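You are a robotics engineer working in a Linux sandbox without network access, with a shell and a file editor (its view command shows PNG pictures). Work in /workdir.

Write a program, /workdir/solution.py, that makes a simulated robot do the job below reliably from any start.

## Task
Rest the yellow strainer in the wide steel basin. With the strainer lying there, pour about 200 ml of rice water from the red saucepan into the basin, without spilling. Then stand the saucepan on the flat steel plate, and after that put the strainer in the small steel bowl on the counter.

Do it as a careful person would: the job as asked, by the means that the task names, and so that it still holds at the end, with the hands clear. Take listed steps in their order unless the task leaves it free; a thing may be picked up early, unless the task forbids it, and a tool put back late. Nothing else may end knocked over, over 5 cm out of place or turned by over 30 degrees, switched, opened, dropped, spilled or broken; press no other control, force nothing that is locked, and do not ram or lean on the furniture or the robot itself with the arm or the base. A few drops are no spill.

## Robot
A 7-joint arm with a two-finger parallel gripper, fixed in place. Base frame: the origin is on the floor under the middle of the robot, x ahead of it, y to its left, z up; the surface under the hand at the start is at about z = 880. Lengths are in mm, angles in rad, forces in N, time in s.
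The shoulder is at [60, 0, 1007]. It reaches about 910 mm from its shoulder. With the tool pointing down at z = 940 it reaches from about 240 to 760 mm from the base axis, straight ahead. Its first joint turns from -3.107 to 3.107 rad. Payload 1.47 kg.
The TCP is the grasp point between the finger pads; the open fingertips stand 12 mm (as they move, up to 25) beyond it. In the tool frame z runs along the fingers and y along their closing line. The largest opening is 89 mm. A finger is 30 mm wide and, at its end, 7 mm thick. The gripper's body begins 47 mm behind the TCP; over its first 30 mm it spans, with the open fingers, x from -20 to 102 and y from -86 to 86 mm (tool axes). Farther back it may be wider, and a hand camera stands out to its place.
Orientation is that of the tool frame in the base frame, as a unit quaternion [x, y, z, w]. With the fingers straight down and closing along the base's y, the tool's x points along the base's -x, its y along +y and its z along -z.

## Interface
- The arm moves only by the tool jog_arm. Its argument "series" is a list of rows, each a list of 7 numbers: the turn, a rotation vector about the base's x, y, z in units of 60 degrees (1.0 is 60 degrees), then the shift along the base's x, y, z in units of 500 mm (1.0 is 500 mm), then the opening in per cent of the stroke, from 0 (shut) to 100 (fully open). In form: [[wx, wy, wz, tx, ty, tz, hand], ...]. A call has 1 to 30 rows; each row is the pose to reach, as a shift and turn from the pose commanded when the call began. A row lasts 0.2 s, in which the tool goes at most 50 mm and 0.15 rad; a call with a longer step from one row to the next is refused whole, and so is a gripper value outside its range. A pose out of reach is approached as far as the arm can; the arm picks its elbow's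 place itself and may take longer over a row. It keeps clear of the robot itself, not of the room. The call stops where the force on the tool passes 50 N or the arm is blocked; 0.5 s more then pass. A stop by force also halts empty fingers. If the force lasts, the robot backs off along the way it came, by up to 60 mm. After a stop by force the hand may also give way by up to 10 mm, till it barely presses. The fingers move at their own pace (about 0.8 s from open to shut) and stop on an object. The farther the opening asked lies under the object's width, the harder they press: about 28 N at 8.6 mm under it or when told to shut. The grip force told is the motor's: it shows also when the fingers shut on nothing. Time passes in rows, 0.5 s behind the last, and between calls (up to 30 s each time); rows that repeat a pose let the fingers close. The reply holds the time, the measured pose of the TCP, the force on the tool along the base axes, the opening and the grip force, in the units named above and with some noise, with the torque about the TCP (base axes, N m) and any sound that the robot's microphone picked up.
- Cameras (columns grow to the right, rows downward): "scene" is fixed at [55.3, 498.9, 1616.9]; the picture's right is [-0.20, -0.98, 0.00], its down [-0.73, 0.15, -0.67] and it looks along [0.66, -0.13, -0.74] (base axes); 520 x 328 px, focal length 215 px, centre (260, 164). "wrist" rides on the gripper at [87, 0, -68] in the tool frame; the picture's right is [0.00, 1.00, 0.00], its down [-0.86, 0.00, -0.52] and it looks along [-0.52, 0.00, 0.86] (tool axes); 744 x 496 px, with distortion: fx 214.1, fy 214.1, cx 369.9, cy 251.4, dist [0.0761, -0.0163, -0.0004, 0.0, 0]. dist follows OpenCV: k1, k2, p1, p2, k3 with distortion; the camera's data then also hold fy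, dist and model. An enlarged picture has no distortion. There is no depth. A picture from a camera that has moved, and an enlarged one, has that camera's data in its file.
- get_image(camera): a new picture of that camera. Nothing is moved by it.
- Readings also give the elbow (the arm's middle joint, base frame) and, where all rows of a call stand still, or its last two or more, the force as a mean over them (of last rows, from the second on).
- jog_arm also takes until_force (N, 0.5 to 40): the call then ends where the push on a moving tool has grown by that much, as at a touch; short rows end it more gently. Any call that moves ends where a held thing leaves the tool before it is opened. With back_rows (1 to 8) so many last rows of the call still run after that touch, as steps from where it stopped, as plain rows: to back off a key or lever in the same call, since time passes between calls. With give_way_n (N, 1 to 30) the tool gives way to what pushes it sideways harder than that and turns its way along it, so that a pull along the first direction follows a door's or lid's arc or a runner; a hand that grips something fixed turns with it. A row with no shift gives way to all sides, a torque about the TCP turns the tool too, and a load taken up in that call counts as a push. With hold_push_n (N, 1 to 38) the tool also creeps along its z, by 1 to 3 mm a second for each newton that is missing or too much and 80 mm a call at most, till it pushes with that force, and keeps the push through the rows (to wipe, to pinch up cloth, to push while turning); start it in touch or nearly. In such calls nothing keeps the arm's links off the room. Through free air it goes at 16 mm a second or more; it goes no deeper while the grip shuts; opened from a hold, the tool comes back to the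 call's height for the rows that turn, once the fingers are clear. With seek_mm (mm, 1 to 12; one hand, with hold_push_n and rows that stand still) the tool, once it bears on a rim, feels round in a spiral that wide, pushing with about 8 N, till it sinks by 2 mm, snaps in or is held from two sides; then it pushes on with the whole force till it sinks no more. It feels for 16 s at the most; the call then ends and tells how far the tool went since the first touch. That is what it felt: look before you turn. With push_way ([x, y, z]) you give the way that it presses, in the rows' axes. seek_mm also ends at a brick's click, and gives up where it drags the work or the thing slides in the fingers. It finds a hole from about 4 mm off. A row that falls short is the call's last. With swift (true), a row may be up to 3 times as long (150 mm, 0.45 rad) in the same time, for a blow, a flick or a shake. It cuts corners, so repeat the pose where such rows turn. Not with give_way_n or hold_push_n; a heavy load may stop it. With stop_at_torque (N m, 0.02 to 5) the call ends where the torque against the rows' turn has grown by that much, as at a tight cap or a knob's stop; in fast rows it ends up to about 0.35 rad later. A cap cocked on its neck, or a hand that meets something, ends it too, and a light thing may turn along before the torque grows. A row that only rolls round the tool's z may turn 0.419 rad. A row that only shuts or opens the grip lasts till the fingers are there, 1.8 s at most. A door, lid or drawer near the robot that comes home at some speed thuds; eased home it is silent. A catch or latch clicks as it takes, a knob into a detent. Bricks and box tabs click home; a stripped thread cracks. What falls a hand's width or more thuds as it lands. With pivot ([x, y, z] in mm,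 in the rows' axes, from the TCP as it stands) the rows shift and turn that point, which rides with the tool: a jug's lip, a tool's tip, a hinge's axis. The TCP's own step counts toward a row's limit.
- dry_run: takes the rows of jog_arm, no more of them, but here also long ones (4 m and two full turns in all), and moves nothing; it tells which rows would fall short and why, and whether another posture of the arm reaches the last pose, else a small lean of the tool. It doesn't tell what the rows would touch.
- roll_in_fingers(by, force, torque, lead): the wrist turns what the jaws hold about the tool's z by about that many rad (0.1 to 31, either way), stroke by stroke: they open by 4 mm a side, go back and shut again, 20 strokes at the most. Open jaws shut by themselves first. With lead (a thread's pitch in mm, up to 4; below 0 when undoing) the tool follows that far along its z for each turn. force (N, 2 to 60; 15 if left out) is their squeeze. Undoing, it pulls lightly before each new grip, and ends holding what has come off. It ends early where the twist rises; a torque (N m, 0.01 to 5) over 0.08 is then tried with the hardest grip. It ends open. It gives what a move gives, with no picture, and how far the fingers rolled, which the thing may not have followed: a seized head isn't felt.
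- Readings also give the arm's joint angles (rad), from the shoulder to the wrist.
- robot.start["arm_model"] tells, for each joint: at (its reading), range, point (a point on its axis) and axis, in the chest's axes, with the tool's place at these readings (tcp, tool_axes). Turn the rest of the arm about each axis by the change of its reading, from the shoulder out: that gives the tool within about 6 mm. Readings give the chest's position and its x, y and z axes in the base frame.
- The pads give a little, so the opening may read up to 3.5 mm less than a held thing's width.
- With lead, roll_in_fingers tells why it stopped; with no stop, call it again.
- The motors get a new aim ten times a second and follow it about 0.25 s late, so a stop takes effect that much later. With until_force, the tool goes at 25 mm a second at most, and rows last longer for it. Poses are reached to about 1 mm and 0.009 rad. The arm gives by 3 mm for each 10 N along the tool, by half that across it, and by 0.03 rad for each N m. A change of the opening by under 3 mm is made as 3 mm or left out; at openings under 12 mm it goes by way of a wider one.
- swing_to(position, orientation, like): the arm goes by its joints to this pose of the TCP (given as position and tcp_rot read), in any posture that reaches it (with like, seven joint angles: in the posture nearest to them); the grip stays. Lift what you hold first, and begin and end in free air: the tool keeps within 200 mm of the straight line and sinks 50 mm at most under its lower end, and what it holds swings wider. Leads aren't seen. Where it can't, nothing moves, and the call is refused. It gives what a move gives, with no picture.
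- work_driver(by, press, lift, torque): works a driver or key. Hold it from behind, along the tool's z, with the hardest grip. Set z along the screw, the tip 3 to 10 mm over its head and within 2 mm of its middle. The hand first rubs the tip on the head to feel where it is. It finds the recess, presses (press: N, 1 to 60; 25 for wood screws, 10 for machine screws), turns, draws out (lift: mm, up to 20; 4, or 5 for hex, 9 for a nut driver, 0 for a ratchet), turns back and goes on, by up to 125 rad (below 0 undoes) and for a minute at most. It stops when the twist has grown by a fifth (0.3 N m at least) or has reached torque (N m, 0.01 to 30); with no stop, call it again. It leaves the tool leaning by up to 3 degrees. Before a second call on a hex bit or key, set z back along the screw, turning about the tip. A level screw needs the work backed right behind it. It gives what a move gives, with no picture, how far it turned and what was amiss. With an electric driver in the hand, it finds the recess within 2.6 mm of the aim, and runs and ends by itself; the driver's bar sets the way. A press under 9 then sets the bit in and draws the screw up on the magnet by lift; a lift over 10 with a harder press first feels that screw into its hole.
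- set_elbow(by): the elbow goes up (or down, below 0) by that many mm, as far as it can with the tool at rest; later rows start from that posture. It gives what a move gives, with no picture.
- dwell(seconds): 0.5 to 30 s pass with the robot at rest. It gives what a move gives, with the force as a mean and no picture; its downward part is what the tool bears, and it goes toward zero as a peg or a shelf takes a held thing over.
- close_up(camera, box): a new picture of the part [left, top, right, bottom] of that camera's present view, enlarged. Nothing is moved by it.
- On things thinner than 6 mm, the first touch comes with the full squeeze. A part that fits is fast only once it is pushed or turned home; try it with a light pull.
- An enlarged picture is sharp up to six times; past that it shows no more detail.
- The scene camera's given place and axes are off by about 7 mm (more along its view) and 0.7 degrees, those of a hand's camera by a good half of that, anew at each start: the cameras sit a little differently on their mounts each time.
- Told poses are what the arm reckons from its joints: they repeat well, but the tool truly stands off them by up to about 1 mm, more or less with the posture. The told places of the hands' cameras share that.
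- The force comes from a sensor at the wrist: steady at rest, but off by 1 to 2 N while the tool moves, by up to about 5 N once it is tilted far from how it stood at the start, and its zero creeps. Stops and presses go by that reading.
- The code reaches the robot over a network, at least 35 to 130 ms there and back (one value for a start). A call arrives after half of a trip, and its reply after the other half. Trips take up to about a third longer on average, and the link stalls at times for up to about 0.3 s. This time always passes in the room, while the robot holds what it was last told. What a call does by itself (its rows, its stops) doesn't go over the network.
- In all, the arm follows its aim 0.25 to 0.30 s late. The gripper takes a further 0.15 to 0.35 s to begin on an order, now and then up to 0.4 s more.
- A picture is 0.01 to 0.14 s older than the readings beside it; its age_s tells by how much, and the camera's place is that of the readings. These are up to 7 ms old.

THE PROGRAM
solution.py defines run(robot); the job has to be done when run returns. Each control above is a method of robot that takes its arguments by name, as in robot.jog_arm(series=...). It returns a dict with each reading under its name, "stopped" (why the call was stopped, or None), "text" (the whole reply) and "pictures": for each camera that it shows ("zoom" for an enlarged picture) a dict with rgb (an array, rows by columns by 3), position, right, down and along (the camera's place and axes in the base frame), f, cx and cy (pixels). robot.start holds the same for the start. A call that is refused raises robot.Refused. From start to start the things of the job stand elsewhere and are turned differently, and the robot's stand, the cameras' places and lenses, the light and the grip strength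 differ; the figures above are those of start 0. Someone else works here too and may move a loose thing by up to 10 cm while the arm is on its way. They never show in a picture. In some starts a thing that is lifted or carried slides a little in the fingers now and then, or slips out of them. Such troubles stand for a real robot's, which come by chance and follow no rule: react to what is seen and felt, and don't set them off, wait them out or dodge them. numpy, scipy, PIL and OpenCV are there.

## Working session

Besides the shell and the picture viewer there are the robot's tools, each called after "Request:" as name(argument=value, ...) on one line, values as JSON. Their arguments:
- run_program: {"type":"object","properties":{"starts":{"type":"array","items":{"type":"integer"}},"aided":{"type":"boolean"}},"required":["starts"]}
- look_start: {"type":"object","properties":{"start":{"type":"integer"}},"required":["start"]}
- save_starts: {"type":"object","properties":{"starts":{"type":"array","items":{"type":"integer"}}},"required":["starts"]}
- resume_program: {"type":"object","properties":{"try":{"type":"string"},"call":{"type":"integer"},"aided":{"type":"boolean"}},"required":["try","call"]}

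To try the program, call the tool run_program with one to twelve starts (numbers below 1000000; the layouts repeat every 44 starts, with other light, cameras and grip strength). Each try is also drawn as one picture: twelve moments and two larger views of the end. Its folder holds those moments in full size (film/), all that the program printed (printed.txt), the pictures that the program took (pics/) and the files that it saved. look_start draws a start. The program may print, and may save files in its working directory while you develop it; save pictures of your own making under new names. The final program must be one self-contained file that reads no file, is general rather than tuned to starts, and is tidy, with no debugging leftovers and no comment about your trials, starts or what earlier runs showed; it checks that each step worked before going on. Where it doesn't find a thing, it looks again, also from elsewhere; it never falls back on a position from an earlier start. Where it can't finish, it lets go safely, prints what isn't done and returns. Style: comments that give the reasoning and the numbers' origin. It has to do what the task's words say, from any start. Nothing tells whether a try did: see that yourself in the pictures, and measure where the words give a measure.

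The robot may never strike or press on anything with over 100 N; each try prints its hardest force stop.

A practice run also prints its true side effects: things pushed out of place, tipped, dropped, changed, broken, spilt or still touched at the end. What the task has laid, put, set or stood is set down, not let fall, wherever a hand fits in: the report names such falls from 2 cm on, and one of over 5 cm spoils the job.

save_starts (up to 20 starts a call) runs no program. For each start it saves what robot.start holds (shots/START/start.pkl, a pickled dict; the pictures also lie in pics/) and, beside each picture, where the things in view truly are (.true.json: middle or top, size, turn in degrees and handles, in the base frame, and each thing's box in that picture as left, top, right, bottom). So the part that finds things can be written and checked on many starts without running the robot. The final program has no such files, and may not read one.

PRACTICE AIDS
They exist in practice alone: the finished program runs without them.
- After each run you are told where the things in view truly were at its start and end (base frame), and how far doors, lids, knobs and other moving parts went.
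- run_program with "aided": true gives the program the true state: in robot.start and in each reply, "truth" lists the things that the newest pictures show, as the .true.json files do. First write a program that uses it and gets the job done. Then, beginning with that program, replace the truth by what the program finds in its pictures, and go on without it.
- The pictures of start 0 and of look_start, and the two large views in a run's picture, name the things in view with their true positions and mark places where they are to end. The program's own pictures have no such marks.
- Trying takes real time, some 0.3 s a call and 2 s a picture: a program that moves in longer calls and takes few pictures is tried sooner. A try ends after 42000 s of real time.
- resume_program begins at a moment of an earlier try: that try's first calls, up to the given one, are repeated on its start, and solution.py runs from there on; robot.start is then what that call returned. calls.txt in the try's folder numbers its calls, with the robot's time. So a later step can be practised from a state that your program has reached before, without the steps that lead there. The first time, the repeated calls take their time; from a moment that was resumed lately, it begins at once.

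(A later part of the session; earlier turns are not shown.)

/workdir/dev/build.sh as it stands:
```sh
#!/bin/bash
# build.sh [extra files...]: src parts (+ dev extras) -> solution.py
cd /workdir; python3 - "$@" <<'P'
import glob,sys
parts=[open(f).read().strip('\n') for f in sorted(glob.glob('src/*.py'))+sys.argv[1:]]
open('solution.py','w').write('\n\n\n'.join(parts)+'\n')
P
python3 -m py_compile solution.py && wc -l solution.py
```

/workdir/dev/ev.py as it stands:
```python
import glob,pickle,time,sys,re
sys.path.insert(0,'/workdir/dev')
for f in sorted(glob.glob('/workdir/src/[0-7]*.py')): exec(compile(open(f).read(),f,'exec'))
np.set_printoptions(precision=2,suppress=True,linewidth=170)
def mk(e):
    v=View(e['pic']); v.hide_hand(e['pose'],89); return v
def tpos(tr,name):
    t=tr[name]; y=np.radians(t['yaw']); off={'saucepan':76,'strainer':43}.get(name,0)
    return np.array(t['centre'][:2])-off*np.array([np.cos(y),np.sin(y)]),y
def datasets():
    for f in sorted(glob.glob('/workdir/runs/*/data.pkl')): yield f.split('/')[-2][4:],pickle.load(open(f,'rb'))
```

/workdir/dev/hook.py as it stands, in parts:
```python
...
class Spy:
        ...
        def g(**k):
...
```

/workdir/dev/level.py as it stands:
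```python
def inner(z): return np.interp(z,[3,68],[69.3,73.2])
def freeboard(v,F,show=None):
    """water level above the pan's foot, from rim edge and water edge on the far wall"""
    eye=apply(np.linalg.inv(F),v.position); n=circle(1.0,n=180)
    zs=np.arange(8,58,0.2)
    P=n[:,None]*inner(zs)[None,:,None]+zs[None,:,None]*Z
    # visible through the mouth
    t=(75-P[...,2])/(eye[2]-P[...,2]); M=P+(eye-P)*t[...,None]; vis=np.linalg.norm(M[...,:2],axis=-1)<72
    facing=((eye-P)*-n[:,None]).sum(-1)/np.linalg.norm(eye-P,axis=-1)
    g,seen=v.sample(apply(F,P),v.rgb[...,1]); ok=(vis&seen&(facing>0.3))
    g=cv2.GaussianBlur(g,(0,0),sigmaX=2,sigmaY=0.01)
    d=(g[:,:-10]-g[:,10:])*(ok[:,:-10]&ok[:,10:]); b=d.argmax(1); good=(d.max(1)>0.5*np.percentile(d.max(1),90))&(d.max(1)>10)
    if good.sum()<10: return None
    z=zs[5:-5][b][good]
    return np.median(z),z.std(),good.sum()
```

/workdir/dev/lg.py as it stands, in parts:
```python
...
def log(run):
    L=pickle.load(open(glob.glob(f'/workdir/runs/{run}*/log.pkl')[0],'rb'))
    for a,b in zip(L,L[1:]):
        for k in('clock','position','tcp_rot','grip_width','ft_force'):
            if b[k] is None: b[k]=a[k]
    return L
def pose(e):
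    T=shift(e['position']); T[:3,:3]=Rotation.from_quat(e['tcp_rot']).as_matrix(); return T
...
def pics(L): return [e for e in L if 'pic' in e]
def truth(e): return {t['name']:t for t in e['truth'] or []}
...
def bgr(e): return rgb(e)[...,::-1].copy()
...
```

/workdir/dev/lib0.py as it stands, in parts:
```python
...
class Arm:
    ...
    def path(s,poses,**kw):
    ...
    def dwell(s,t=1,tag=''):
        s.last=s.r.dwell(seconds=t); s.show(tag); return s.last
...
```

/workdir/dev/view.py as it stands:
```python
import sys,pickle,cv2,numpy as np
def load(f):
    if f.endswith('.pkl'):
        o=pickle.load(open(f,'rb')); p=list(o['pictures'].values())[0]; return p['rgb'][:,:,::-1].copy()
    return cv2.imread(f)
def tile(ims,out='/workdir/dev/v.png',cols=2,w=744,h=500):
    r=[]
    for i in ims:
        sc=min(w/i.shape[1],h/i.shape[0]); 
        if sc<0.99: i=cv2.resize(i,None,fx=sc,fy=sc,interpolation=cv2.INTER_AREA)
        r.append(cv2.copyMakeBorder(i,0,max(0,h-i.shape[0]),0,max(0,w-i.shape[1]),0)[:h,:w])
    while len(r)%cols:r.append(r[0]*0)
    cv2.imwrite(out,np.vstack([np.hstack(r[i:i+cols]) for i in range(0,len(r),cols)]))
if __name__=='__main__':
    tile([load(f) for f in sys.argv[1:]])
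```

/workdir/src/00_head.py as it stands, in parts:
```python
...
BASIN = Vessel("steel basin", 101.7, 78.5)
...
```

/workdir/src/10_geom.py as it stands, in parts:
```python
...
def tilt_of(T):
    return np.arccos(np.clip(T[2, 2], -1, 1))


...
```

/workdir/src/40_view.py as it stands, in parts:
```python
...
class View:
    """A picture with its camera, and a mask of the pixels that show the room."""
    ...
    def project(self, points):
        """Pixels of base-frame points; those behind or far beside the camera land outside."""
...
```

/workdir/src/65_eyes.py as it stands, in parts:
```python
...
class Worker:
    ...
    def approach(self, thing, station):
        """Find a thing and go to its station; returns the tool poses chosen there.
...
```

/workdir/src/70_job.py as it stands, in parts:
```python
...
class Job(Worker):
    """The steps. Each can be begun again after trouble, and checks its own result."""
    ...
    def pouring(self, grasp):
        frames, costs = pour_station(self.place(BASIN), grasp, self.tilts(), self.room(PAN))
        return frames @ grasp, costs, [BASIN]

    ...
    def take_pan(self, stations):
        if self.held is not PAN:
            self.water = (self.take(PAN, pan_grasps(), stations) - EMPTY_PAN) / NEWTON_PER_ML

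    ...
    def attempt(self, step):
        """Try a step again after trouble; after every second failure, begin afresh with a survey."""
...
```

Request:
run_program(starts=[1,4,6,7], aided=true)

```text
start 1: the program ran to its end; ended at 210 s after 130 calls; force stops 0; side effects: saucepan is still touched; picture: runs/019_start1/film.png
truly, at the start (base frame, mm): strainer middle [520.0, -71.0, 900.0], turned -47.0 degrees; steel basin middle [378.0, 160.0, 919.0], turned -66.0 degrees; saucepan middle [361.0, 541.0, 922.0], turned 53.0 degrees; steel plate middle [232.0, 761.0, 890.0], turned -116.0 degrees; steel bowl middle [496.0, 374.0, 906.0], turned -27.0 degrees
truly, at the end (base frame, mm): strainer middle [331.0, 187.0, 927.0], turned 150.0 degrees; steel basin middle [378.0, 160.0, 919.0], turned -66.0 degrees; saucepan middle [112.0, 397.0, 1102.0], turned -169.0 degrees; steel plate middle [232.0, 761.0, 890.0], turned -116.0 degrees; steel bowl middle [496.0, 374.0, 906.0], turned -27.0 degrees
truly, parts that move: top drawer unit drawer slides from 0 (shut) to 475 (open) mm: 0 at the start, 0 to 0 on the way, 0 at the end
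   53 took strainer phi0 lean[0. 0.] w25.3 0.30N g27.7
  102 took saucepan phi-90 lean[10.  0.] w10.8 8.31N g27.5
  114 slid saucepan [-0. -1. -2.] 2deg
  116 slid saucepan [ 0.  0. -2.] 2deg
31 cum 66 1.1:27 2.1:23 3.2:15 4.3:13 5.3:8 6.4:7 8.4:6 10.5:3 12.5:0
36 cum 183 1.1:30 2.1:17 3.2:13 4.2:9 5.3:7 6.3:4 8.4:1 10.5:1 12.5:0
41 cum 225 1.1:25 2.1:16 3.2:14 4.2:13 5.3:11 6.3:10 8.4:7 10.4:2 12.5:0
  209 slid saucepan [ 1.  4. -7.] 8deg
^^^^^^^^^^^^^^^^^^^^^^^^^^^^^^^^^^^^^^^^^^^^^^^^^^^^^^^^^^^^^^^^^^^^^^^
  File "solution.py", line 1083, in go
    if self.arm.slack_along(poses, body[::3]) > LEAST_SLACK and self.arm.robot_agrees(poses):
                                                                ~~~~~~~~~~~~~~~~~~~~~^^^^^^^
  File "solution.py", line 358, in robot_agrees
    return "would fall short" not in self.robot.dry_run(series=self.rows(poses[keep]))
                                     ~~~~~~~~~~~~~~~~~~^^^^^^^^^^^^^^^^^^^^^^^^^^^^^^^
  File "solution.py", line 1514, in g
    if 'would fall short' in o: print('  DRY',o[:200])
                                              ~^^^^^^
KeyError: slice(None, 200, None)

end 209 116 calls 27 pics str0.9 bas1.0 sau1.2 bas0.9 bas0.9 bas0.9

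start 4: the program ran to its end; ended at 306 s after 184 calls; force stops 0; side effects: none; picture: runs/019_start4/film.png
truly, at the start (base frame, mm): strainer middle [677.0, -33.0, 900.0], turned 157.0 degrees; steel basin middle [470.0, 180.0, 919.0], turned 73.0 degrees; saucepan middle [346.0, 533.0, 922.0], turned 43.0 degrees; steel plate middle [303.0, 810.0, 890.0], turned 128.0 degrees; steel bowl middle [688.0, 346.0, 906.0], turned -28.0 degrees
truly, at the end (base frame, mm): strainer middle [689.0, 313.0, 917.0], turned -90.0 degrees; steel basin middle [470.0, 180.0, 919.0], turned 72.0 degrees; saucepan middle [376.0, 790.0, 926.0], turned -16.0 degrees; steel plate middle [303.0, 810.0, 890.0], turned 128.0 degrees; steel bowl middle [688.0, 346.0, 906.0], turned -28.0 degrees; steel tumbler middle [827.0, 425.0, 928.0], turned -45.0 degrees; spray head middle [951.0, 336.0, 957.0], turned -45.0 degrees; teaspoon middle [817.0, 145.0, 887.0], turned 52.0 degrees; spray bottle middle [951.0, 336.0, 947.0], turned -45.0 degrees; comb middle [880.0, 110.0, 882.0], turned 41.0 degrees
truly, parts that move: top drawer unit drawer slides from 0 (shut) to 475 (open) mm: 0 at the start, 0 to 0 on the way, 0 at the end; kitchen scale tare button slides from 0 (shut) to 2 (open) mm: -0 at the start, -0 to -0 on the way, -0 at the end; spray button slides from 0 (shut) to 6 (open) mm: -0 at the start, -0 to -0 on the way, -0 at the end; dial turns from 0 (shut) to 355 (open) degrees: 0 at the start, 0 to 0 on the way, 0 at the end
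   57 took strainer phi0 lean[  0. -20.] w25.2 0.52N g27.5
  106 took saucepan phi-60 lean[ 14. -35.] w10.3 8.29N g27.7
31 cum -3 1.2:9 2.3:6 3.4:4 4.5:5 5.6:5 6.7:3 8.9:3 11.0:0 13.1:0
36 cum 90 1.1:40 2.3:24 3.4:17 4.5:11 5.7:10 6.8:6 8.9:5 11.0:3 13.1:0
41 cum 209 1.1:36 2.3:19 3.4:15 4.5:9 5.6:5 6.8:4 8.9:5 11.0:3 13.1:0
  243 loc ucepan [305. 816. 884.] h-18 t0 err 5 -2 t0
  266 took strainer phi-0 lean[ -0. -35.] w25.2 0.02N g27.7
LEVEL L0 37.5~0.8/42 L1 ? weighed 209
end 305 166 calls 34 pics str0.9 bas0.9 sau0.7 bas- pla0.8 str0.9 bow1.0

start 6: the program ran to its end; ended at 193 s after 151 calls; force stops 0; side effects: spilled 76 ml or g; saucepan was dropped, not set down; something was spilt; picture: runs/019_start6/film.png
truly, at the start (base frame, mm): strainer middle [330.0, -619.0, 900.0], turned -88.0 degrees; steel basin middle [480.0, -191.0, 919.0], turned 157.0 degrees; saucepan middle [508.0, 54.0, 922.0], turned 176.0 degrees; steel plate middle [376.0, 403.0, 890.0], turned -172.0 degrees; steel bowl middle [842.0, 37.0, 906.0], turned 114.0 degrees
truly, at the end (base frame, mm): strainer middle [508.0, -162.0, 925.0], turned 45.0 degrees; steel basin middle [480.0, -191.0, 919.0], turned 157.0 degrees; saucepan middle [486.0, 91.0, 922.0], turned 178.0 degrees; steel plate middle [376.0, 403.0, 890.0], turned -172.0 degrees; steel bowl middle [842.0, 37.0, 906.0], turned 114.0 degrees
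truly, parts that move: ceramic hot plate heat dial turns from 210 (shut) to 0 (open) degrees: 210 at the start, 210 to 210 on the way, 210 at the end; top drawer unit drawer slides from 0 (shut) to 475 (open) mm: 0 at the start, 0 to 0 on the way, 0 at the end; second drawer unit drawer slides from 0 (shut) to 475 (open) mm: 0 at the start, 0 to 0 on the way, 0 at the end
   48 took strainer phi-0 lean[  0. -20.] w25.2 0.13N g27.8
   58 slid strainer [1. 0. 1.] 32deg
   64 slid strainer [-2.  0.  0.] 5deg
  103 took saucepan phi-60 lean[-11.   0.] w10.0 8.30N g27.9
  STOP ['jog', 'follow', 'go', 'go'] stopped in row 7: the held thing left the tool; the commanded pose is now the measured one
  TROUBLE a move ended early (stopped in row 7: the held thing left the tool; the commanded pose is now the measured one)
  TROUBLE the saucepan is not to be seen
  TROUBLE the saucepan is not to be seen
  TROUBLE the saucepan is not to be seen
  TROUBLE the saucepan is not to be seen
                  ~~~~~~~~~^^^^^^^^^^^^^^^^^^^^^^^^^^^^^
  File "solution.py", line 1534, in w
    r=f(s,*a,**k); fn(s,r,*a,**k); return r
  File "solution.py", line 1313, in take
    hover, tool, lifted = self.approach(thing, lambda: self.rate_grasps(thing, grasps, stations))
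                          ~~~~~~~~~~~~~^^^^^^^^^^^^^^^^^^^^^^^^^^^^^^^^^^^^^^^^^^^^^^^^^^^^^^^^^^
  File "solution.py", line 1269, in approach
    self.locate(thing)
    ~~~~~~~~~~~^^^^^^^
  File "solution.py", line 1534, in w
    r=f(s,*a,**k); fn(s,r,*a,**k); return r
  File "solution.py", line 1261, in locate
    raise Trouble(f"the {thing.name} is not to be seen")
<run_path>.Trouble: the saucepan is not to be seen

end 193 124 calls 43 pics str0.8 bas0.8 bas0.9 sau1.3

start 7: the program ran to its end; ended at 293 s after 184 calls; force stops 0; side effects: spilled 5 ml or g; something was spilt; picture: runs/019_start7/film.png
truly, at the start (base frame, mm): strainer middle [303.0, -497.0, 900.0], turned -37.0 degrees; steel basin middle [341.0, -154.0, 919.0], turned -31.0 degrees; saucepan middle [719.0, 286.0, 922.0], turned 99.0 degrees; steel plate middle [399.0, 298.0, 890.0], turned 58.0 degrees; steel bowl middle [749.0, 4.0, 906.0], turned 109.0 degrees
truly, at the end (base frame, mm): strainer middle [733.0, 32.0, 917.0], turned 120.0 degrees; steel basin middle [341.0, -154.0, 919.0], turned -31.0 degrees; saucepan middle [381.0, 371.0, 926.0], turned 104.0 degrees; steel plate middle [399.0, 298.0, 890.0], turned 58.0 degrees; steel bowl middle [749.0, 4.0, 906.0], turned 109.0 degrees; steel tumbler middle [785.0, -285.0, 928.0], turned -90.0 degrees; funnel middle [915.0, -200.0, 921.0], turned -50.0 degrees
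truly, parts that move: dial turns from 0 (shut) to 355 (open) degrees: 0 at the start, 0 to 0 on the way, 0 at the end; top drawer unit drawer slides from 0 (shut) to 475 (open) mm: 0 at the start, 0 to 0 on the way, 0 at the end; second drawer unit drawer slides from 0 (shut) to 475 (open) mm: 0 at the start, 0 to 0 on the way, 0 at the end; kitchen scale tare button slides from 0 (shut) to 2 (open) mm: -0 at the start, -0 to -0 on the way, -0 at the end; spray button slides from 0 (shut) to 6 (open) mm: -0 at the start, -0 to -0 on the way, -0 at the end
   49 took strainer phi0 lean[ 0. -0.] w25.1 0.39N g26.7
  104 slid saucepan [-0. -3. -5.] 3deg
  104 took saucepan phi90 lean[-9.  2.] w10.8 8.20N g26.7
  118 slid saucepan [-0.  2.  2.] 5deg
31 cum 54 1.1:30 2.2:19 3.2:12 4.3:11 5.3:7 6.4:5 8.5:5 10.5:5 12.6:0
36 cum 179 1.0:43 2.1:27 3.2:20 4.2:15 5.3:12 6.3:10 8.4:7 10.5:4 12.5:0
41 cum 238 1.1:30 2.2:19 3.2:14 4.3:11 5.4:10 6.6:7 8.7:5 10.7:3 12.8:0
  231 loc ucepan [407. 303. 884.] h107 t0 err 9 3 t0
  254 took strainer phi0 lean[ -0. -35.] w25.1 0.20N g26.9
  273 slid strainer [-1.  0.  0.] 5deg
LEVEL L0 39.2~0.4/51 L1 17.8~3.5/55 weighed 238
end 292 165 calls 35 pics str0.7 bas- sau1.3 bas0.9 pla1.0 str0.9 bow1.0 bow1.0
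```

```bash
cd /workdir && sed -i "s/print('  DRY',o\[:200\])/print('  DRY',str(o['would fall short'])[:120])/" dev/hook.py; python3 dev/lg.py 019_start6 90 125; python3 - <<'E'
exec(open('dev/lg.py').read().split("if __name__")[0])
L=log('019_start6')
ids=[i for i,e in enumerate(L) if 'pic' in e and 90<e['clock']<125]
for i in ids: print(i,truth(L[i]).get('saucepan'))
tile([bgr(L[i]) for i in ids[:4]])
E
```

```text
50 92 jog  ['go', 'go'] [ 550  124 1037] 33.1 [-0.4, 0.0, -0.8] 
51 92 jog  ['go', 'go'] [ 550  124 1000] 33.1 [-0.3, 0.6, -0.7] 
52 92 get 15 ['glance', '_g'] [ 550  124 1000] 33.1 [-0.3, 0.6, -0.7] 
53 94 dwe  ['rest', 'weigh'] [ 550  124 1000] 33.1 [-0.35, 0.57, -0.8] 
54 97 jog  ['feel', 'take'] [555 114 941] 33.1 [0.1, 0.3, -0.9] 
55 98 jog  ['grip', 'take'] [555 114 941] 10.0 [-0.22, 0.44, -0.89] 
56 100 dwe  ['rest', 'take'] [555 114 941] 10.0 [-1.02, 0.68, -0.63] 
57 102 jog  ['move', 'take'] [555 114 966] 10.0 [-0.3, 0.5, -9.0] 
58 103 dwe  ['rest', 'weigh'] [555 114 965] 10.0 [-0.27, 0.52, -9.1] 
59 103 get 16 ['glance', '_g'] [555 114 965] 10.0 [-0.3, 0.6, -9.1] 
60 106 jog  ['go', 'go'] [ 555  114 1072] 0.0 [0.0, 0.3, -0.5] stopped in row 7: the held thi
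61 107 dwe  ['rest', 'recover'] [ 555  114 1072] 0.0 [-0.01, 0.15, -0.95] 
62 108 jog  ['grip', 'recover'] [ 555  114 1072] 32.9 [0.01, 0.11, -0.94] 
63 109 jog  ['grip', 'take'] [ 555  114 1072] 32.9 [0.01, 0.1, -0.96] 
64 112 jog  ['go', 'go'] [ 506   41 1182] 32.9 [0.9, 0.1, -0.7] 
65 112 get 17 ['glance', '_g'] [ 506   41 1182] 32.9 [0.9, 0.1, -0.7] 
66 113 jog  ['go', 'go'] [ 572  -41 1198] 32.9 [-0.4, 0.4, -1.0] 
67 113 get 18 ['glance', '_g'] [ 572  -41 1198] 32.9 [-0.4, 0.4, -1.0] 
68 116 jog  ['go', 'go'] [ 555  134 1198] 32.9 [-0.5, 0.2, -0.4] 
69 116 get 19 ['glance', '_g'] [ 555  134 1198] 32.9 [-0.5, 0.2, -0.4] 
70 118 jog  ['go', 'go'] [ 441  -30 1172] 32.9 [0.3, 0.6, -2.1] 
71 118 get 20 ['glance', '_g'] [ 441  -30 1172] 32.9 [0.3, 0.6, -2.1] 
72 120 dwe  ['rest', 'recover'] [ 442  -30 1172] 32.9 [0.25, 0.6, -1.87] 
73 122 jog  ['move', 'empty_hand'] [ 442  -29 1272] 32.9 [0.7, 1.0, -1.6] 
74 123 swi  ['swing', 'unfold'] [ 470  -32 1297] 32.9 [0.1, 0.2, -1.1] 
52 {'name': 'saucepan', 'centre': [508.0, 54.0, 922.0], 'size': [313.0, 161.0, 84.0], 'yaw': 176.0, 'tilt': 0, 'foot_top_z': [880.0, 964.0], 'handles': [[419.0, 60.0, 953.0]]}
59 {'name': 'saucepan', 'centre': [509.0, 52.0, 947.0], 'size': [313.0, 161.0, 84.0], 'yaw': 177.0, 'tilt': 0, 'foot_top_z': [904.0, 989.0], 'handles': [[421.0, 57.0, 977.0]]}
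65 {'name': 'saucepan', 'centre': [486.0, 91.0, 922.0], 'size': [313.0, 161.0, 84.0], 'yaw': 178.0, 'tilt': 0, 'foot_top_z': [880.0, 964.0], 'handles': [[398.0, 93.0, 953.0]]}
67 {'name': 'saucepan', 'centre': [486.0, 91.0, 922.0], 'size': [313.0, 161.0, 84.0], 'yaw': 178.0, 'tilt': 0, 'foot_top_z': [880.0, 964.0], 'handles': [[398.0, 93.0, 953.0]]}
69 {'name': 'saucepan', 'centre': [486.0, 91.0, 922.0], 'size': [313.0, 161.0, 84.0], 'yaw': 178.0, 'tilt': 0, 'foot_top_z': [880.0, 964.0], 'handles': [[398.0, 93.0, 953.0]]}
71 {'name': 'saucepan', 'centre': [486.0, 91.0, 922.0], 'size': [313.0, 161.0, 84.0], 'yaw': 178.0, 'tilt': 0, 'foot_top_z': [880.0, 964.0], 'handles': [[398.0, 93.0, 953.0]]}
```

View /workdir/dev/v.png

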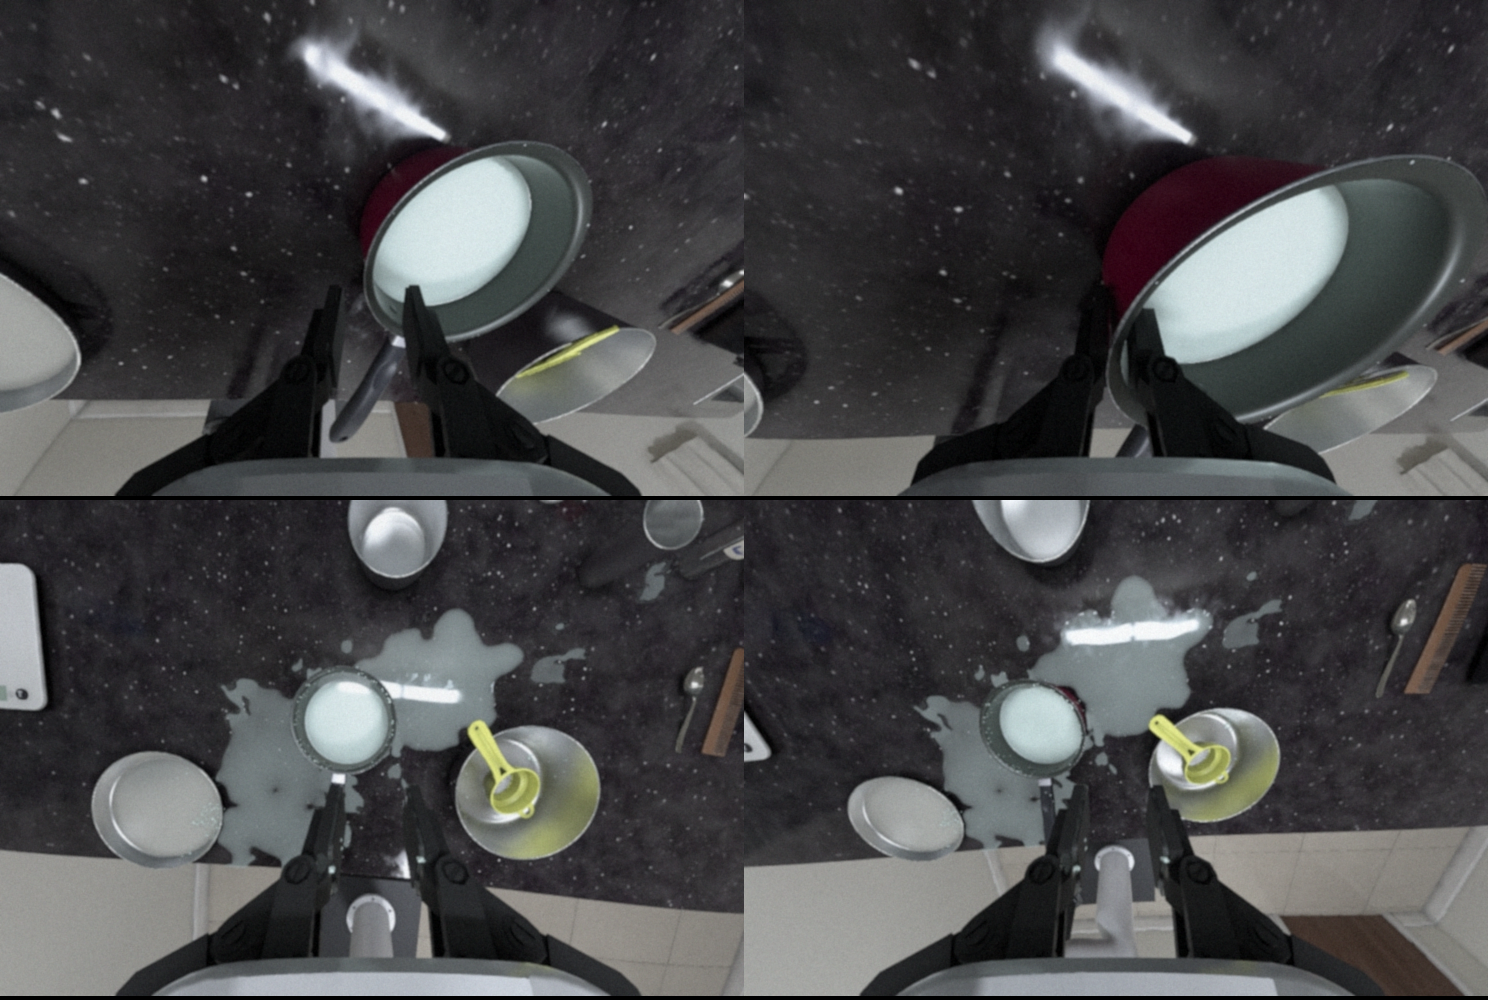

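```bash
cd /workdir && cat > dev/exp_g.py <<'E'
_pg=pan_grasps
def pan_grasps(): return [(g,c) for g,c in _pg() if abs(abs(np.degrees(np.arctan2(g[1,3],g[0,3])))-90)<5]
def _run(robot):
    job=Job(robot)
    for step in (job.survey, job.rest_strainer_in_basin): job.attempt(step)
    job.take_pan([job.pouring, job.on_plate])
    robot.close_up(camera='wrist',box=[270,250,470,400]); T=job.arm.pose
    v0=View(robot.start['pictures']['scene']); u=v0.project(T[:3,3]); robot.close_up(camera='scene',box=[int(u[0]-39),int(u[1]-27),int(u[0]+39),int(u[1]+27)])
    job.approach(BASIN, lambda: job.pouring(job.grasp))
E
dev/build.sh dev/hook.py dev/exp_g.py; python3 - <<'E'
exec(open('dev/lg.py').read().split("if __name__")[0])
L=log('019_start7')
ids=[i for i,e in enumerate(L) if 'pic' in e and 115<e['clock']<235]
print([(i,round(L[i]['clock'])) for i in ids])
fs=sorted(glob.glob('runs/019_start7/film/*')); print([f[-9:] for f in fs])
E
```

```text
1588 solution.py
[(61, 118), (64, 124), (67, 130), (79, 147), (82, 152), (94, 170), (97, 175), (109, 194), (112, 199), (116, 207), (121, 217), (129, 231)]
['00_0s.png', '1_17s.png', '2_35s.png', '3_61s.png', '4_82s.png', '_103s.png', '_124s.png', '_149s.png', '_175s.png', '_220s.png', '_257s.png', '_293s.png']
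```

Request:
run_program(starts=[6], aided=true)

```text
start 6: the program ran to its end; ended at 104 s after 69 calls; force stops 0; side effects: none; picture: runs/020_start6/film.png
truly, at the start (base frame, mm): strainer middle [330.0, -619.0, 900.0], turned -88.0 degrees; steel basin middle [480.0, -191.0, 919.0], turned 157.0 degrees; saucepan middle [508.0, 54.0, 922.0], turned 176.0 degrees; steel plate middle [376.0, 403.0, 890.0], turned -172.0 degrees; steel bowl middle [842.0, 37.0, 906.0], turned 114.0 degrees
truly, at the end (base frame, mm): strainer middle [467.0, -139.0, 927.0], turned 105.0 degrees; steel basin middle [480.0, -191.0, 919.0], turned 157.0 degrees; saucepan middle [512.0, 58.0, 922.0], turned 170.0 degrees; steel plate middle [376.0, 403.0, 890.0], turned -172.0 degrees; steel bowl middle [842.0, 37.0, 906.0], turned 114.0 degrees; top drawer unit drawer middle [502.0, -175.0, 755.0], slid to 0.0 (shut 0.0, open 475.0); steel tumbler middle [835.0, -285.0, 928.0], turned -90.0 degrees; funnel middle [965.0, -200.0, 921.0], turned -50.0 degrees
truly, parts that move: ceramic hot plate heat dial turns from 210 (shut) to 0 (open) degrees: 210 at the start, 210 to 210 on the way, 210 at the end; top drawer unit drawer slides from 0 (shut) to 475 (open) mm: 0 at the start, 0 to 0 on the way, 0 at the end; second drawer unit drawer slides from 0 (shut) to 475 (open) mm: 0 at the start, 0 to 0 on the way, 0 at the end
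   46 took strainer phi0 lean[  0. -20.] w25.2 -0.10N g28.0
  101 took saucepan phi90 lean[11.  0.] w10.8 8.55N g27.6
  STOP ['jog', 'follow', 'go', 'go'] stopped in row 6: the held thing left the tool; the commanded pose is now the measured one
^^^^^^^^
  File "solution.py", line 1126, in go
    return tools[self.planner.go(tools, costs, body, self.room(), GENTLE if self.held is PAN else BRISK)]
                 ~~~~~~~~~~~~~~~^^^^^^^^^^^^^^^^^^^^^^^^^^^^^^^^^^^^^^^^^^^^^^^^^^^^^^^^^^^^^^^^^^^^^^^^
  File "solution.py", line 1084, in go
    self.arm.follow(ways, pace)
    ~~~~~~~~~~~~~~~^^^^^^^^^^^^
  File "solution.py", line 322, in follow
    self.run(way((i + ramp) / calls))
    ~~~~~~~~^^^^^^^^^^^^^^^^^^^^^^^^^
  File "solution.py", line 312, in run
    raise Trouble(f"a move ended early ({why})")
<run_path>.Trouble: a move ended early (stopped in row 6: the held thing left the tool; the commanded pose is now the measured one)

end 104 60 calls 17 pics str0.8 bas- sau1.2
```

```bash
cd /workdir && python3 dev/lg.py 020_start6 92 125; tail -8 runs/020_start6/calls.txt; python3 - <<'E'
exec(open('dev/lg.py').read().split("if __name__")[0])
L=log('020_start6')
P=pics(L)
fs=sorted(glob.glob('runs/020_start6/film/*'))
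tile([bgr(P[-3]),bgr(P[-2]),bgr(P[-1]),cv2.imread(fs[-1])])
E
```

```text
50 92 dwe  ['rest', 'weigh'] [ 580  -34 1000] 33.1 [-0.77, 0.23, 0.09] 
51 95 jog  ['feel', 'take'] [581 -22 941] 33.1 [-0.7, 0.5, 0.5] 
52 97 jog  ['grip', 'take'] [581 -22 941] 10.8 [-0.78, -0.04, 0.54] 
53 98 dwe  ['rest', 'take'] [581 -22 941] 10.8 [-0.95, 0.39, 0.54] 
54 100 jog  ['move', 'take'] [581 -22 967] 10.8 [-0.5, 0.4, -8.3] 
55 101 dwe  ['rest', 'weigh'] [581 -22 966] 10.8 [-0.35, 0.23, -8.46] 
56 101 get 14 ['glance', '_g'] [581 -22 966] 10.8 [-0.3, 0.2, -8.5] 
57 101 clo 15 ['_run', '_run_code'] [581 -22 966] 10.8 [-0.3, 0.2, -8.5] 
58 101 clo 16 ['_run', '_run_code'] [581 -22 966] 10.8 [-0.3, 0.2, -8.5] 
59 104 jog  ['go', 'go'] [ 581  -22 1050] 0.0 [-1.0, 0.4, 0.2] stopped in row 6: the held thi
62 97.9 s dwell
63 100.0 s jog_arm
64 101.2 s dwell
65 101.2 s get_image
66 101.8 s close_up
67 101.9 s close_up
68 102.2 s dry_run
69 103.9 s jog_arm
```

View /workdir/dev/v.png

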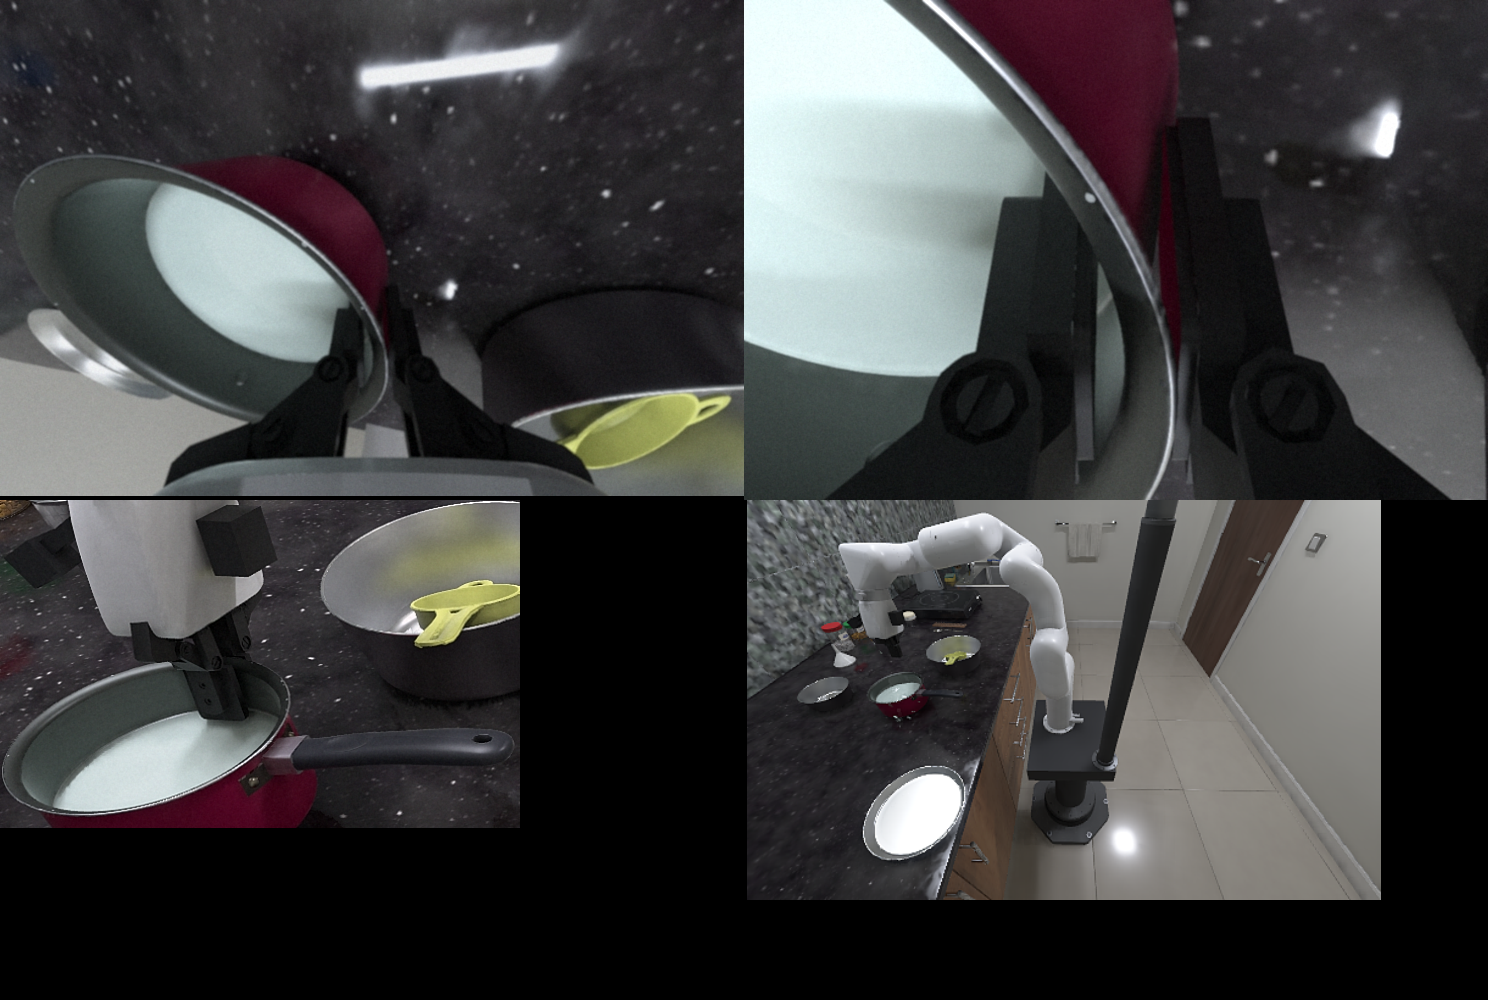

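```bash
cd /workdir; sed -n 54,63p runs/020_start6/calls.txt; python3 - <<'E'
exec(open('dev/lg.py').read().split("if __name__")[0])
L=log('020_start6')
for i,e in enumerate(L):
    if 'pic' in e and e['job']['held']=='strainer':
        t=truth(e).get('strainer'); T=pose(e)@np.linalg.inv(e['job']['grasp']); print(i,e['clock'],t['tilt'],np.degrees(tilt_of(T)).round(),e['job']['grasp'][0,0].round(1))
L=log('019_start6')
for i,e in enumerate(L):
    if 'pic' in e and e['job']['held']=='strainer':
        t=truth(e).get('strainer'); T=pose(e)@np.linalg.inv(e['job']['grasp']); print(i,e['clock'],t['tilt'],np.degrees(tilt_of(T)).round(),e['job']['grasp'][0,0].round(1))
E
cat > solution.py <<'E'
import numpy as np
from scipy.spatial.transform import Rotation
def run(robot):
    z=Rotation.from_quat(robot.start['tcp_rot']).as_matrix()[:,2]
    def go(d,n,hand):
        o=robot.jog_arm(series=[[0,0,0,*(np.array(d)*(i+1)/n/500),hand] for i in range(n)]); return o
    for extra in (0,4,4,4,4,4):
        go(z*extra,2,37); go([0,0,0],1,0); o=robot.dwell(seconds=0.6)
        print(extra,o['position'],o['grip_width'],o['mean force'],o['moment'])
        robot.close_up(camera='wrist',box=[270,250,470,400])
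        go([0,0,0],1,37); robot.dwell(seconds=0.5)
E
```

```text
54 86.3 s get_image
55 87.8 s dry_run
56 89.8 s jog_arm
57 90.8 s jog_arm
58 90.8 s get_image
59 92.0 s dwell
60 95.2 s jog_arm
61 96.8 s jog_arm
62 97.9 s dwell
63 100.0 s jog_arm
26 46.5 0 1.0 0.9
32 56.5 7 10.0 0.9
35 64.0 22 18.0 0.9
26 48.4 0 0.0 0.9
32 58.4 20 10.0 0.9
35 63.5 21 19.0 1.0
37 64.8 16 18.0 1.0
```

Request:
resume_program(try="020_start6", call=60)

```text
start 6: the program ran to its end; ended at 133 s after 36 calls; force stops 0; side effects: none; picture: runs/021_start6/film.png
truly, at the start (base frame, mm): strainer middle [330.0, -619.0, 900.0], turned -88.0 degrees; steel basin middle [480.0, -191.0, 919.0], turned 157.0 degrees; saucepan middle [508.0, 54.0, 922.0], turned 176.0 degrees; steel plate middle [376.0, 403.0, 890.0], turned -172.0 degrees; steel bowl middle [842.0, 37.0, 906.0], turned 114.0 degrees
truly, at the end (base frame, mm): strainer middle [467.0, -139.0, 927.0], turned 105.0 degrees; steel basin middle [480.0, -191.0, 919.0], turned 157.0 degrees; saucepan middle [509.0, 63.0, 922.0], turned 173.0 degrees; steel plate middle [376.0, 403.0, 890.0], turned -172.0 degrees; steel bowl middle [842.0, 37.0, 906.0], turned 114.0 degrees; top drawer unit drawer middle [502.0, -175.0, 755.0], slid to 0.0 (shut 0.0, open 475.0); second drawer unit drawer middle [502.0, -175.0, 605.0], slid to 0.0 (shut 0.0, open 475.0); steel tumbler middle [835.0, -285.0, 928.0], turned -90.0 degrees; funnel middle [965.0, -200.0, 921.0], turned -50.0 degrees
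truly, parts that move: ceramic hot plate heat dial turns from 210 (shut) to 0 (open) degrees: 210 at the start, 210 to 210 on the way, 210 at the end; top drawer unit drawer slides from 0 (shut) to 475 (open) mm: 0 at the start, 0 to 0 on the way, 0 at the end; second drawer unit drawer slides from 0 (shut) to 475 (open) mm: 0 at the start, 0 to 0 on the way, 0 at the end
0 [581.2, -22.4, 941.0] 10.8 [-0.91, 0.43, 0.08] [-0.29, -0.19, 0.04]
4 [580.4, -22.3, 936.6] 9.2 [-1.73, -2.08, 0.19] [-0.71, -0.12, 0.0]
4 [580.5, -22.3, 932.2] 7.6 [-1.45, -2.0, 0.17] [-0.76, -0.15, -0.01]
4 [580.6, -20.4, 928.5] 5.5 [-1.48, -2.34, 0.38] [-0.67, -0.16, -0.01]
4 [580.7, -20.8, 924.5] 5.2 [-1.04, -2.14, 0.33] [-0.7, -0.12, 0.0]
4 [580.6, -20.6, 920.9] 5.2 [-1.31, -2.33, 0.4] [-0.67, -0.17, 0.0]
```

```bash
cd /workdir; ls runs/021_start6/pics | head -20; python3 - <<'E'
import sys,glob; sys.path.insert(0,'dev')
from view import *
fs=sorted(glob.glob('runs/021_start6/pics/*zoom*.png')) or sorted(glob.glob('runs/021_start6/pics/*.png'))
ims=[cv2.convertScaleAbs(cv2.imread(f),alpha=2.2)[:, 150:600] for f in (fs[-6],fs[-3],fs[-1])]
tile(ims,cols=3,w=450,h=500)
E
```

```text
080_zoom.json
080_zoom.png
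087_zoom.json
087_zoom.png
094_zoom.json
094_zoom.png
101_zoom.json
101_zoom.png
108_zoom.json
108_zoom.png
115_zoom.json
115_zoom.png
```

View /workdir/dev/v.png

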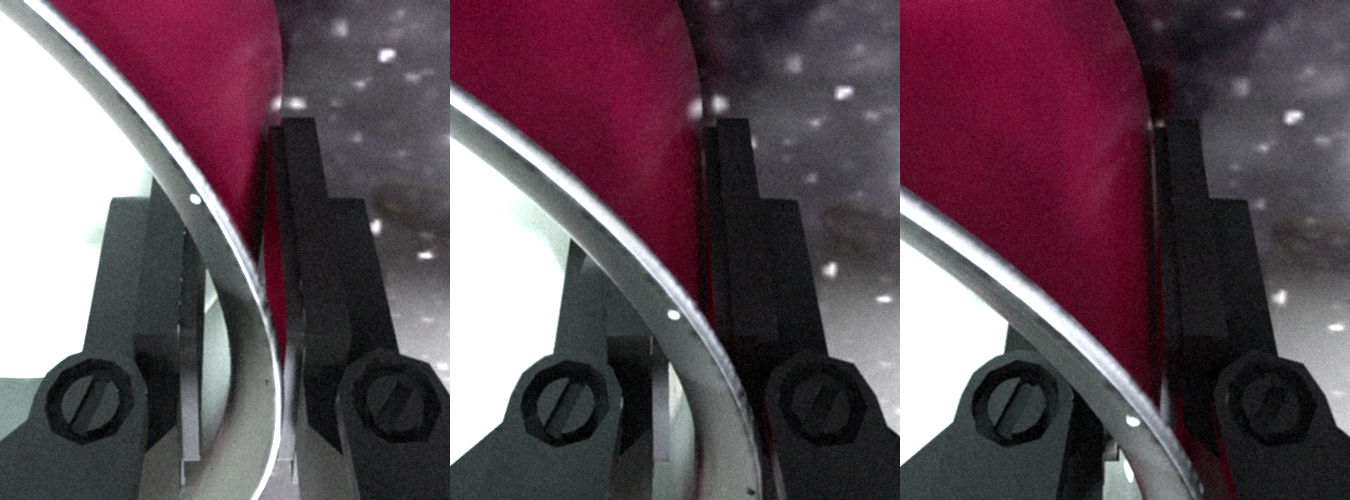

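```bash
cd /workdir && python3 - <<'E'
exec(open('dev/lg.py').read().split("if __name__")[0])
L=log('019_start7')
tile([bgr(L[i]) for i in (67,82,97,112)])
for r in ('019_start1','019_start4','019_start7'):
    L=log(r); print(r,[(round(e['clock']),e['mean force'],e['moment']) for a,e,b in zip(L,L[1:],L[2:]) if e['call']=='dwell' and a['call']=='jog_arm' and 'pic' in b and '_pour' in b['stack'] and 'take' not in b['stack']])
E
```

```text
019_start1 [(123, [-0.09, 0.04, -7.75], [-0.56, -0.04, 0.0]), (145, [0.14, 0.15, -7.1], [-0.56, 0.01, 0.0]), (168, [-0.36, 0.23, -5.95], [-0.5, -0.05, 0.0]), (192, [0.03, 0.3, -5.54], [-0.45, -0.01, 0.0])]
019_start4 [(129, [0.72, -0.46, -8.35], [-0.46, 0.19, 0.04]), (152, [0.54, -0.01, -8.38], [-0.51, 0.16, 0.0]), (176, [0.73, -0.21, -7.47], [-0.41, 0.16, 0.02]), (201, [0.61, -0.14, -6.3], [-0.36, 0.16, 0.02])]
019_start7 [(130, [-0.35, 0.24, -8.37], [0.54, -0.13, 0.01]), (152, [-0.37, 0.09, -7.84], [0.55, -0.08, 0.01]), (175, [-0.28, 0.23, -6.61], [0.45, -0.07, 0.0]), (199, [-0.19, 0.2, -6.04], [0.4, -0.03, -0.01])]
```

View /workdir/dev/v.png

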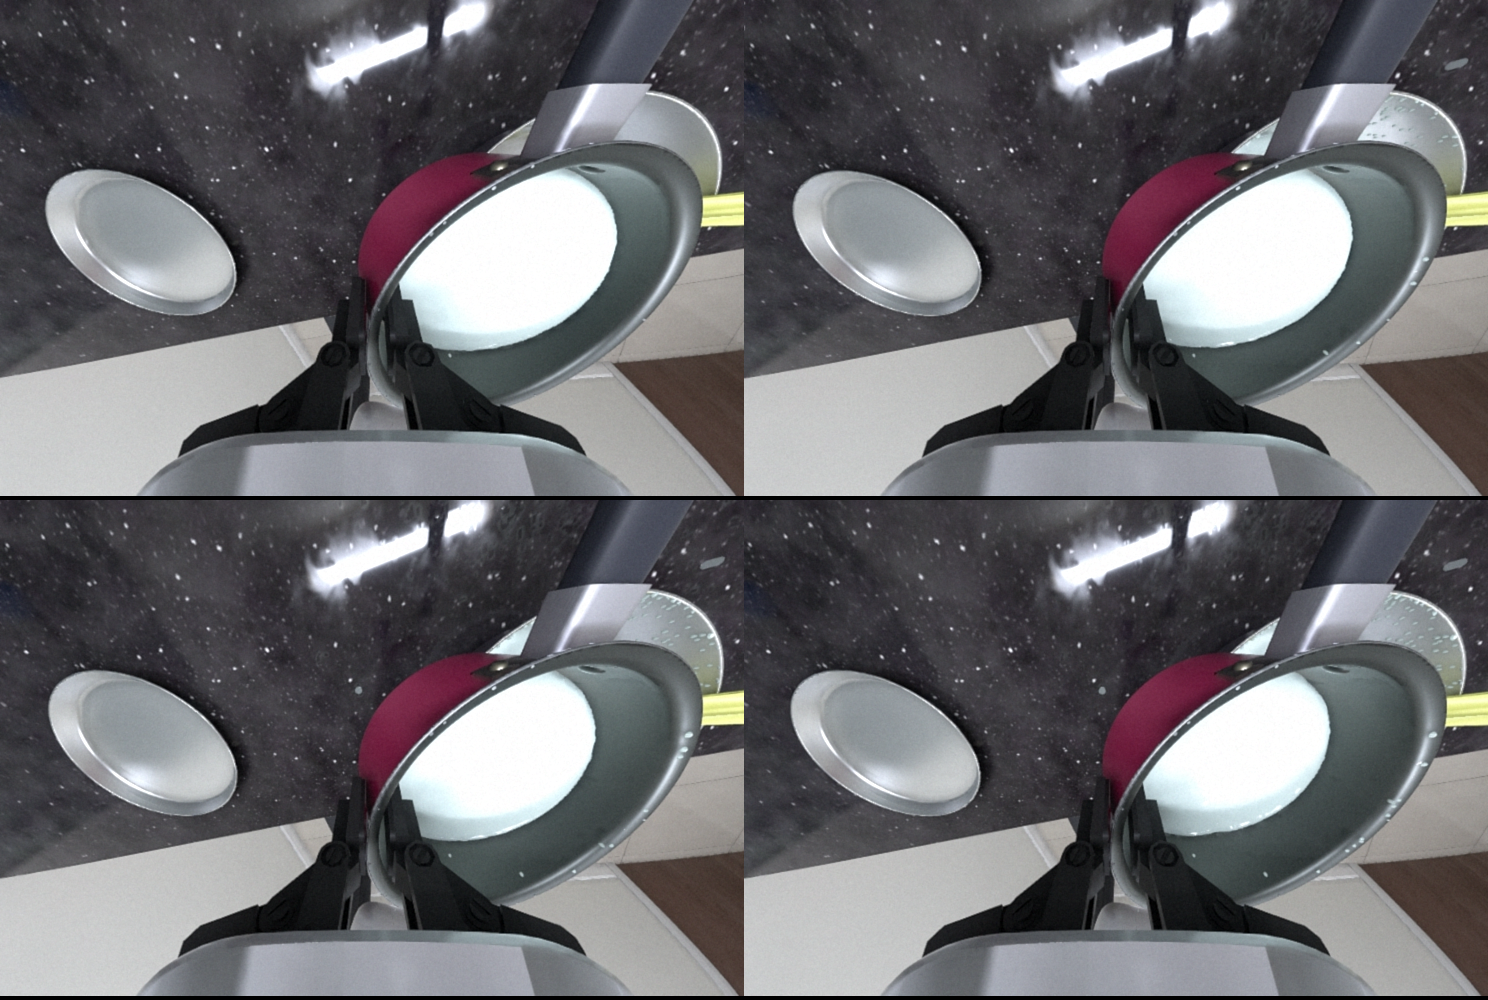

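```bash
cd /workdir; python3 - <<'E'
exec(open('dev/lg.py').read().split("if __name__")[0])
for r in ('019_start1','019_start4','019_start7'):
    L=log(r); print(r); row=[]
    for e in L:
        if e['call']=='dwell' and '_pour' in e['stack'] and 'take' not in e['stack']: row.append(e['mean force'])
        elif e['call']=='jog_arm' and row:
            a=np.array(row); print(' x',a[:,0],' y',a[:,1]) if len(a)>1 else print('   W',a[0]); row=[]
E
```

```text
019_start1
   W [-0.09  0.04 -7.75]
 x [-0.02 -0.1  -0.1  -0.12 -0.16 -0.16 -0.16 -0.18 -0.19]  y [0.17 0.14 0.12 0.13 0.13 0.14 0.11 0.11 0.15]
   W [ 0.14  0.15 -7.1 ]
 x [ 0.    0.02  0.03  0.02  0.    0.    0.02 -0.01 -0.04]  y [-0.06 -0.04 -0.05 -0.05 -0.02 -0.01 -0.04 -0.06 -0.04]
   W [-0.36  0.23 -5.95]
 x [-0.1  -0.1  -0.09 -0.11 -0.11 -0.13 -0.13 -0.1  -0.09]  y [-0.09 -0.1  -0.1  -0.11 -0.12 -0.11 -0.11 -0.13 -0.11]
   W [ 0.03  0.3  -5.54]
019_start4
   W [ 0.72 -0.46 -8.35]
 x [0.91 0.87 0.88 0.87 0.88 0.89 0.9  0.89 0.9 ]  y [-0.13 -0.18 -0.18 -0.15 -0.13 -0.14 -0.12 -0.12 -0.12]
   W [ 0.54 -0.01 -8.38]
 x [0.89 0.88 0.9  0.92 0.91 0.92 0.93 0.92 0.93]  y [-0.1  -0.11 -0.13 -0.13 -0.11 -0.12 -0.11 -0.14 -0.13]
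   W [ 0.73 -0.21 -7.47]
 x [0.95 0.99 0.98 0.98 0.97 0.97 0.96 0.99 0.99]  y [0.15 0.22 0.24 0.22 0.2  0.19 0.21 0.21 0.2 ]
   W [ 0.61 -0.14 -6.3 ]
019_start7
   W [-0.35  0.24 -8.37]
 x [-0.1  -0.1  -0.09 -0.12 -0.12 -0.12 -0.12 -0.11 -0.12]  y [-0.1  -0.1  -0.08 -0.11 -0.09 -0.09 -0.12 -0.11 -0.12]
   W [-0.37  0.09 -7.84]
 x [0.14 0.18 0.16 0.13 0.14 0.12 0.15 0.15 0.16]  y [-0.42 -0.39 -0.41 -0.4  -0.39 -0.41 -0.4  -0.42 -0.41]
   W [-0.28  0.23 -6.61]
 x [0.1  0.07 0.07 0.11 0.12 0.12 0.14 0.16 0.17]  y [-0.63 -0.63 -0.61 -0.6  -0.62 -0.62 -0.62 -0.61 -0.62]
   W [-0.19  0.2  -6.04]
```

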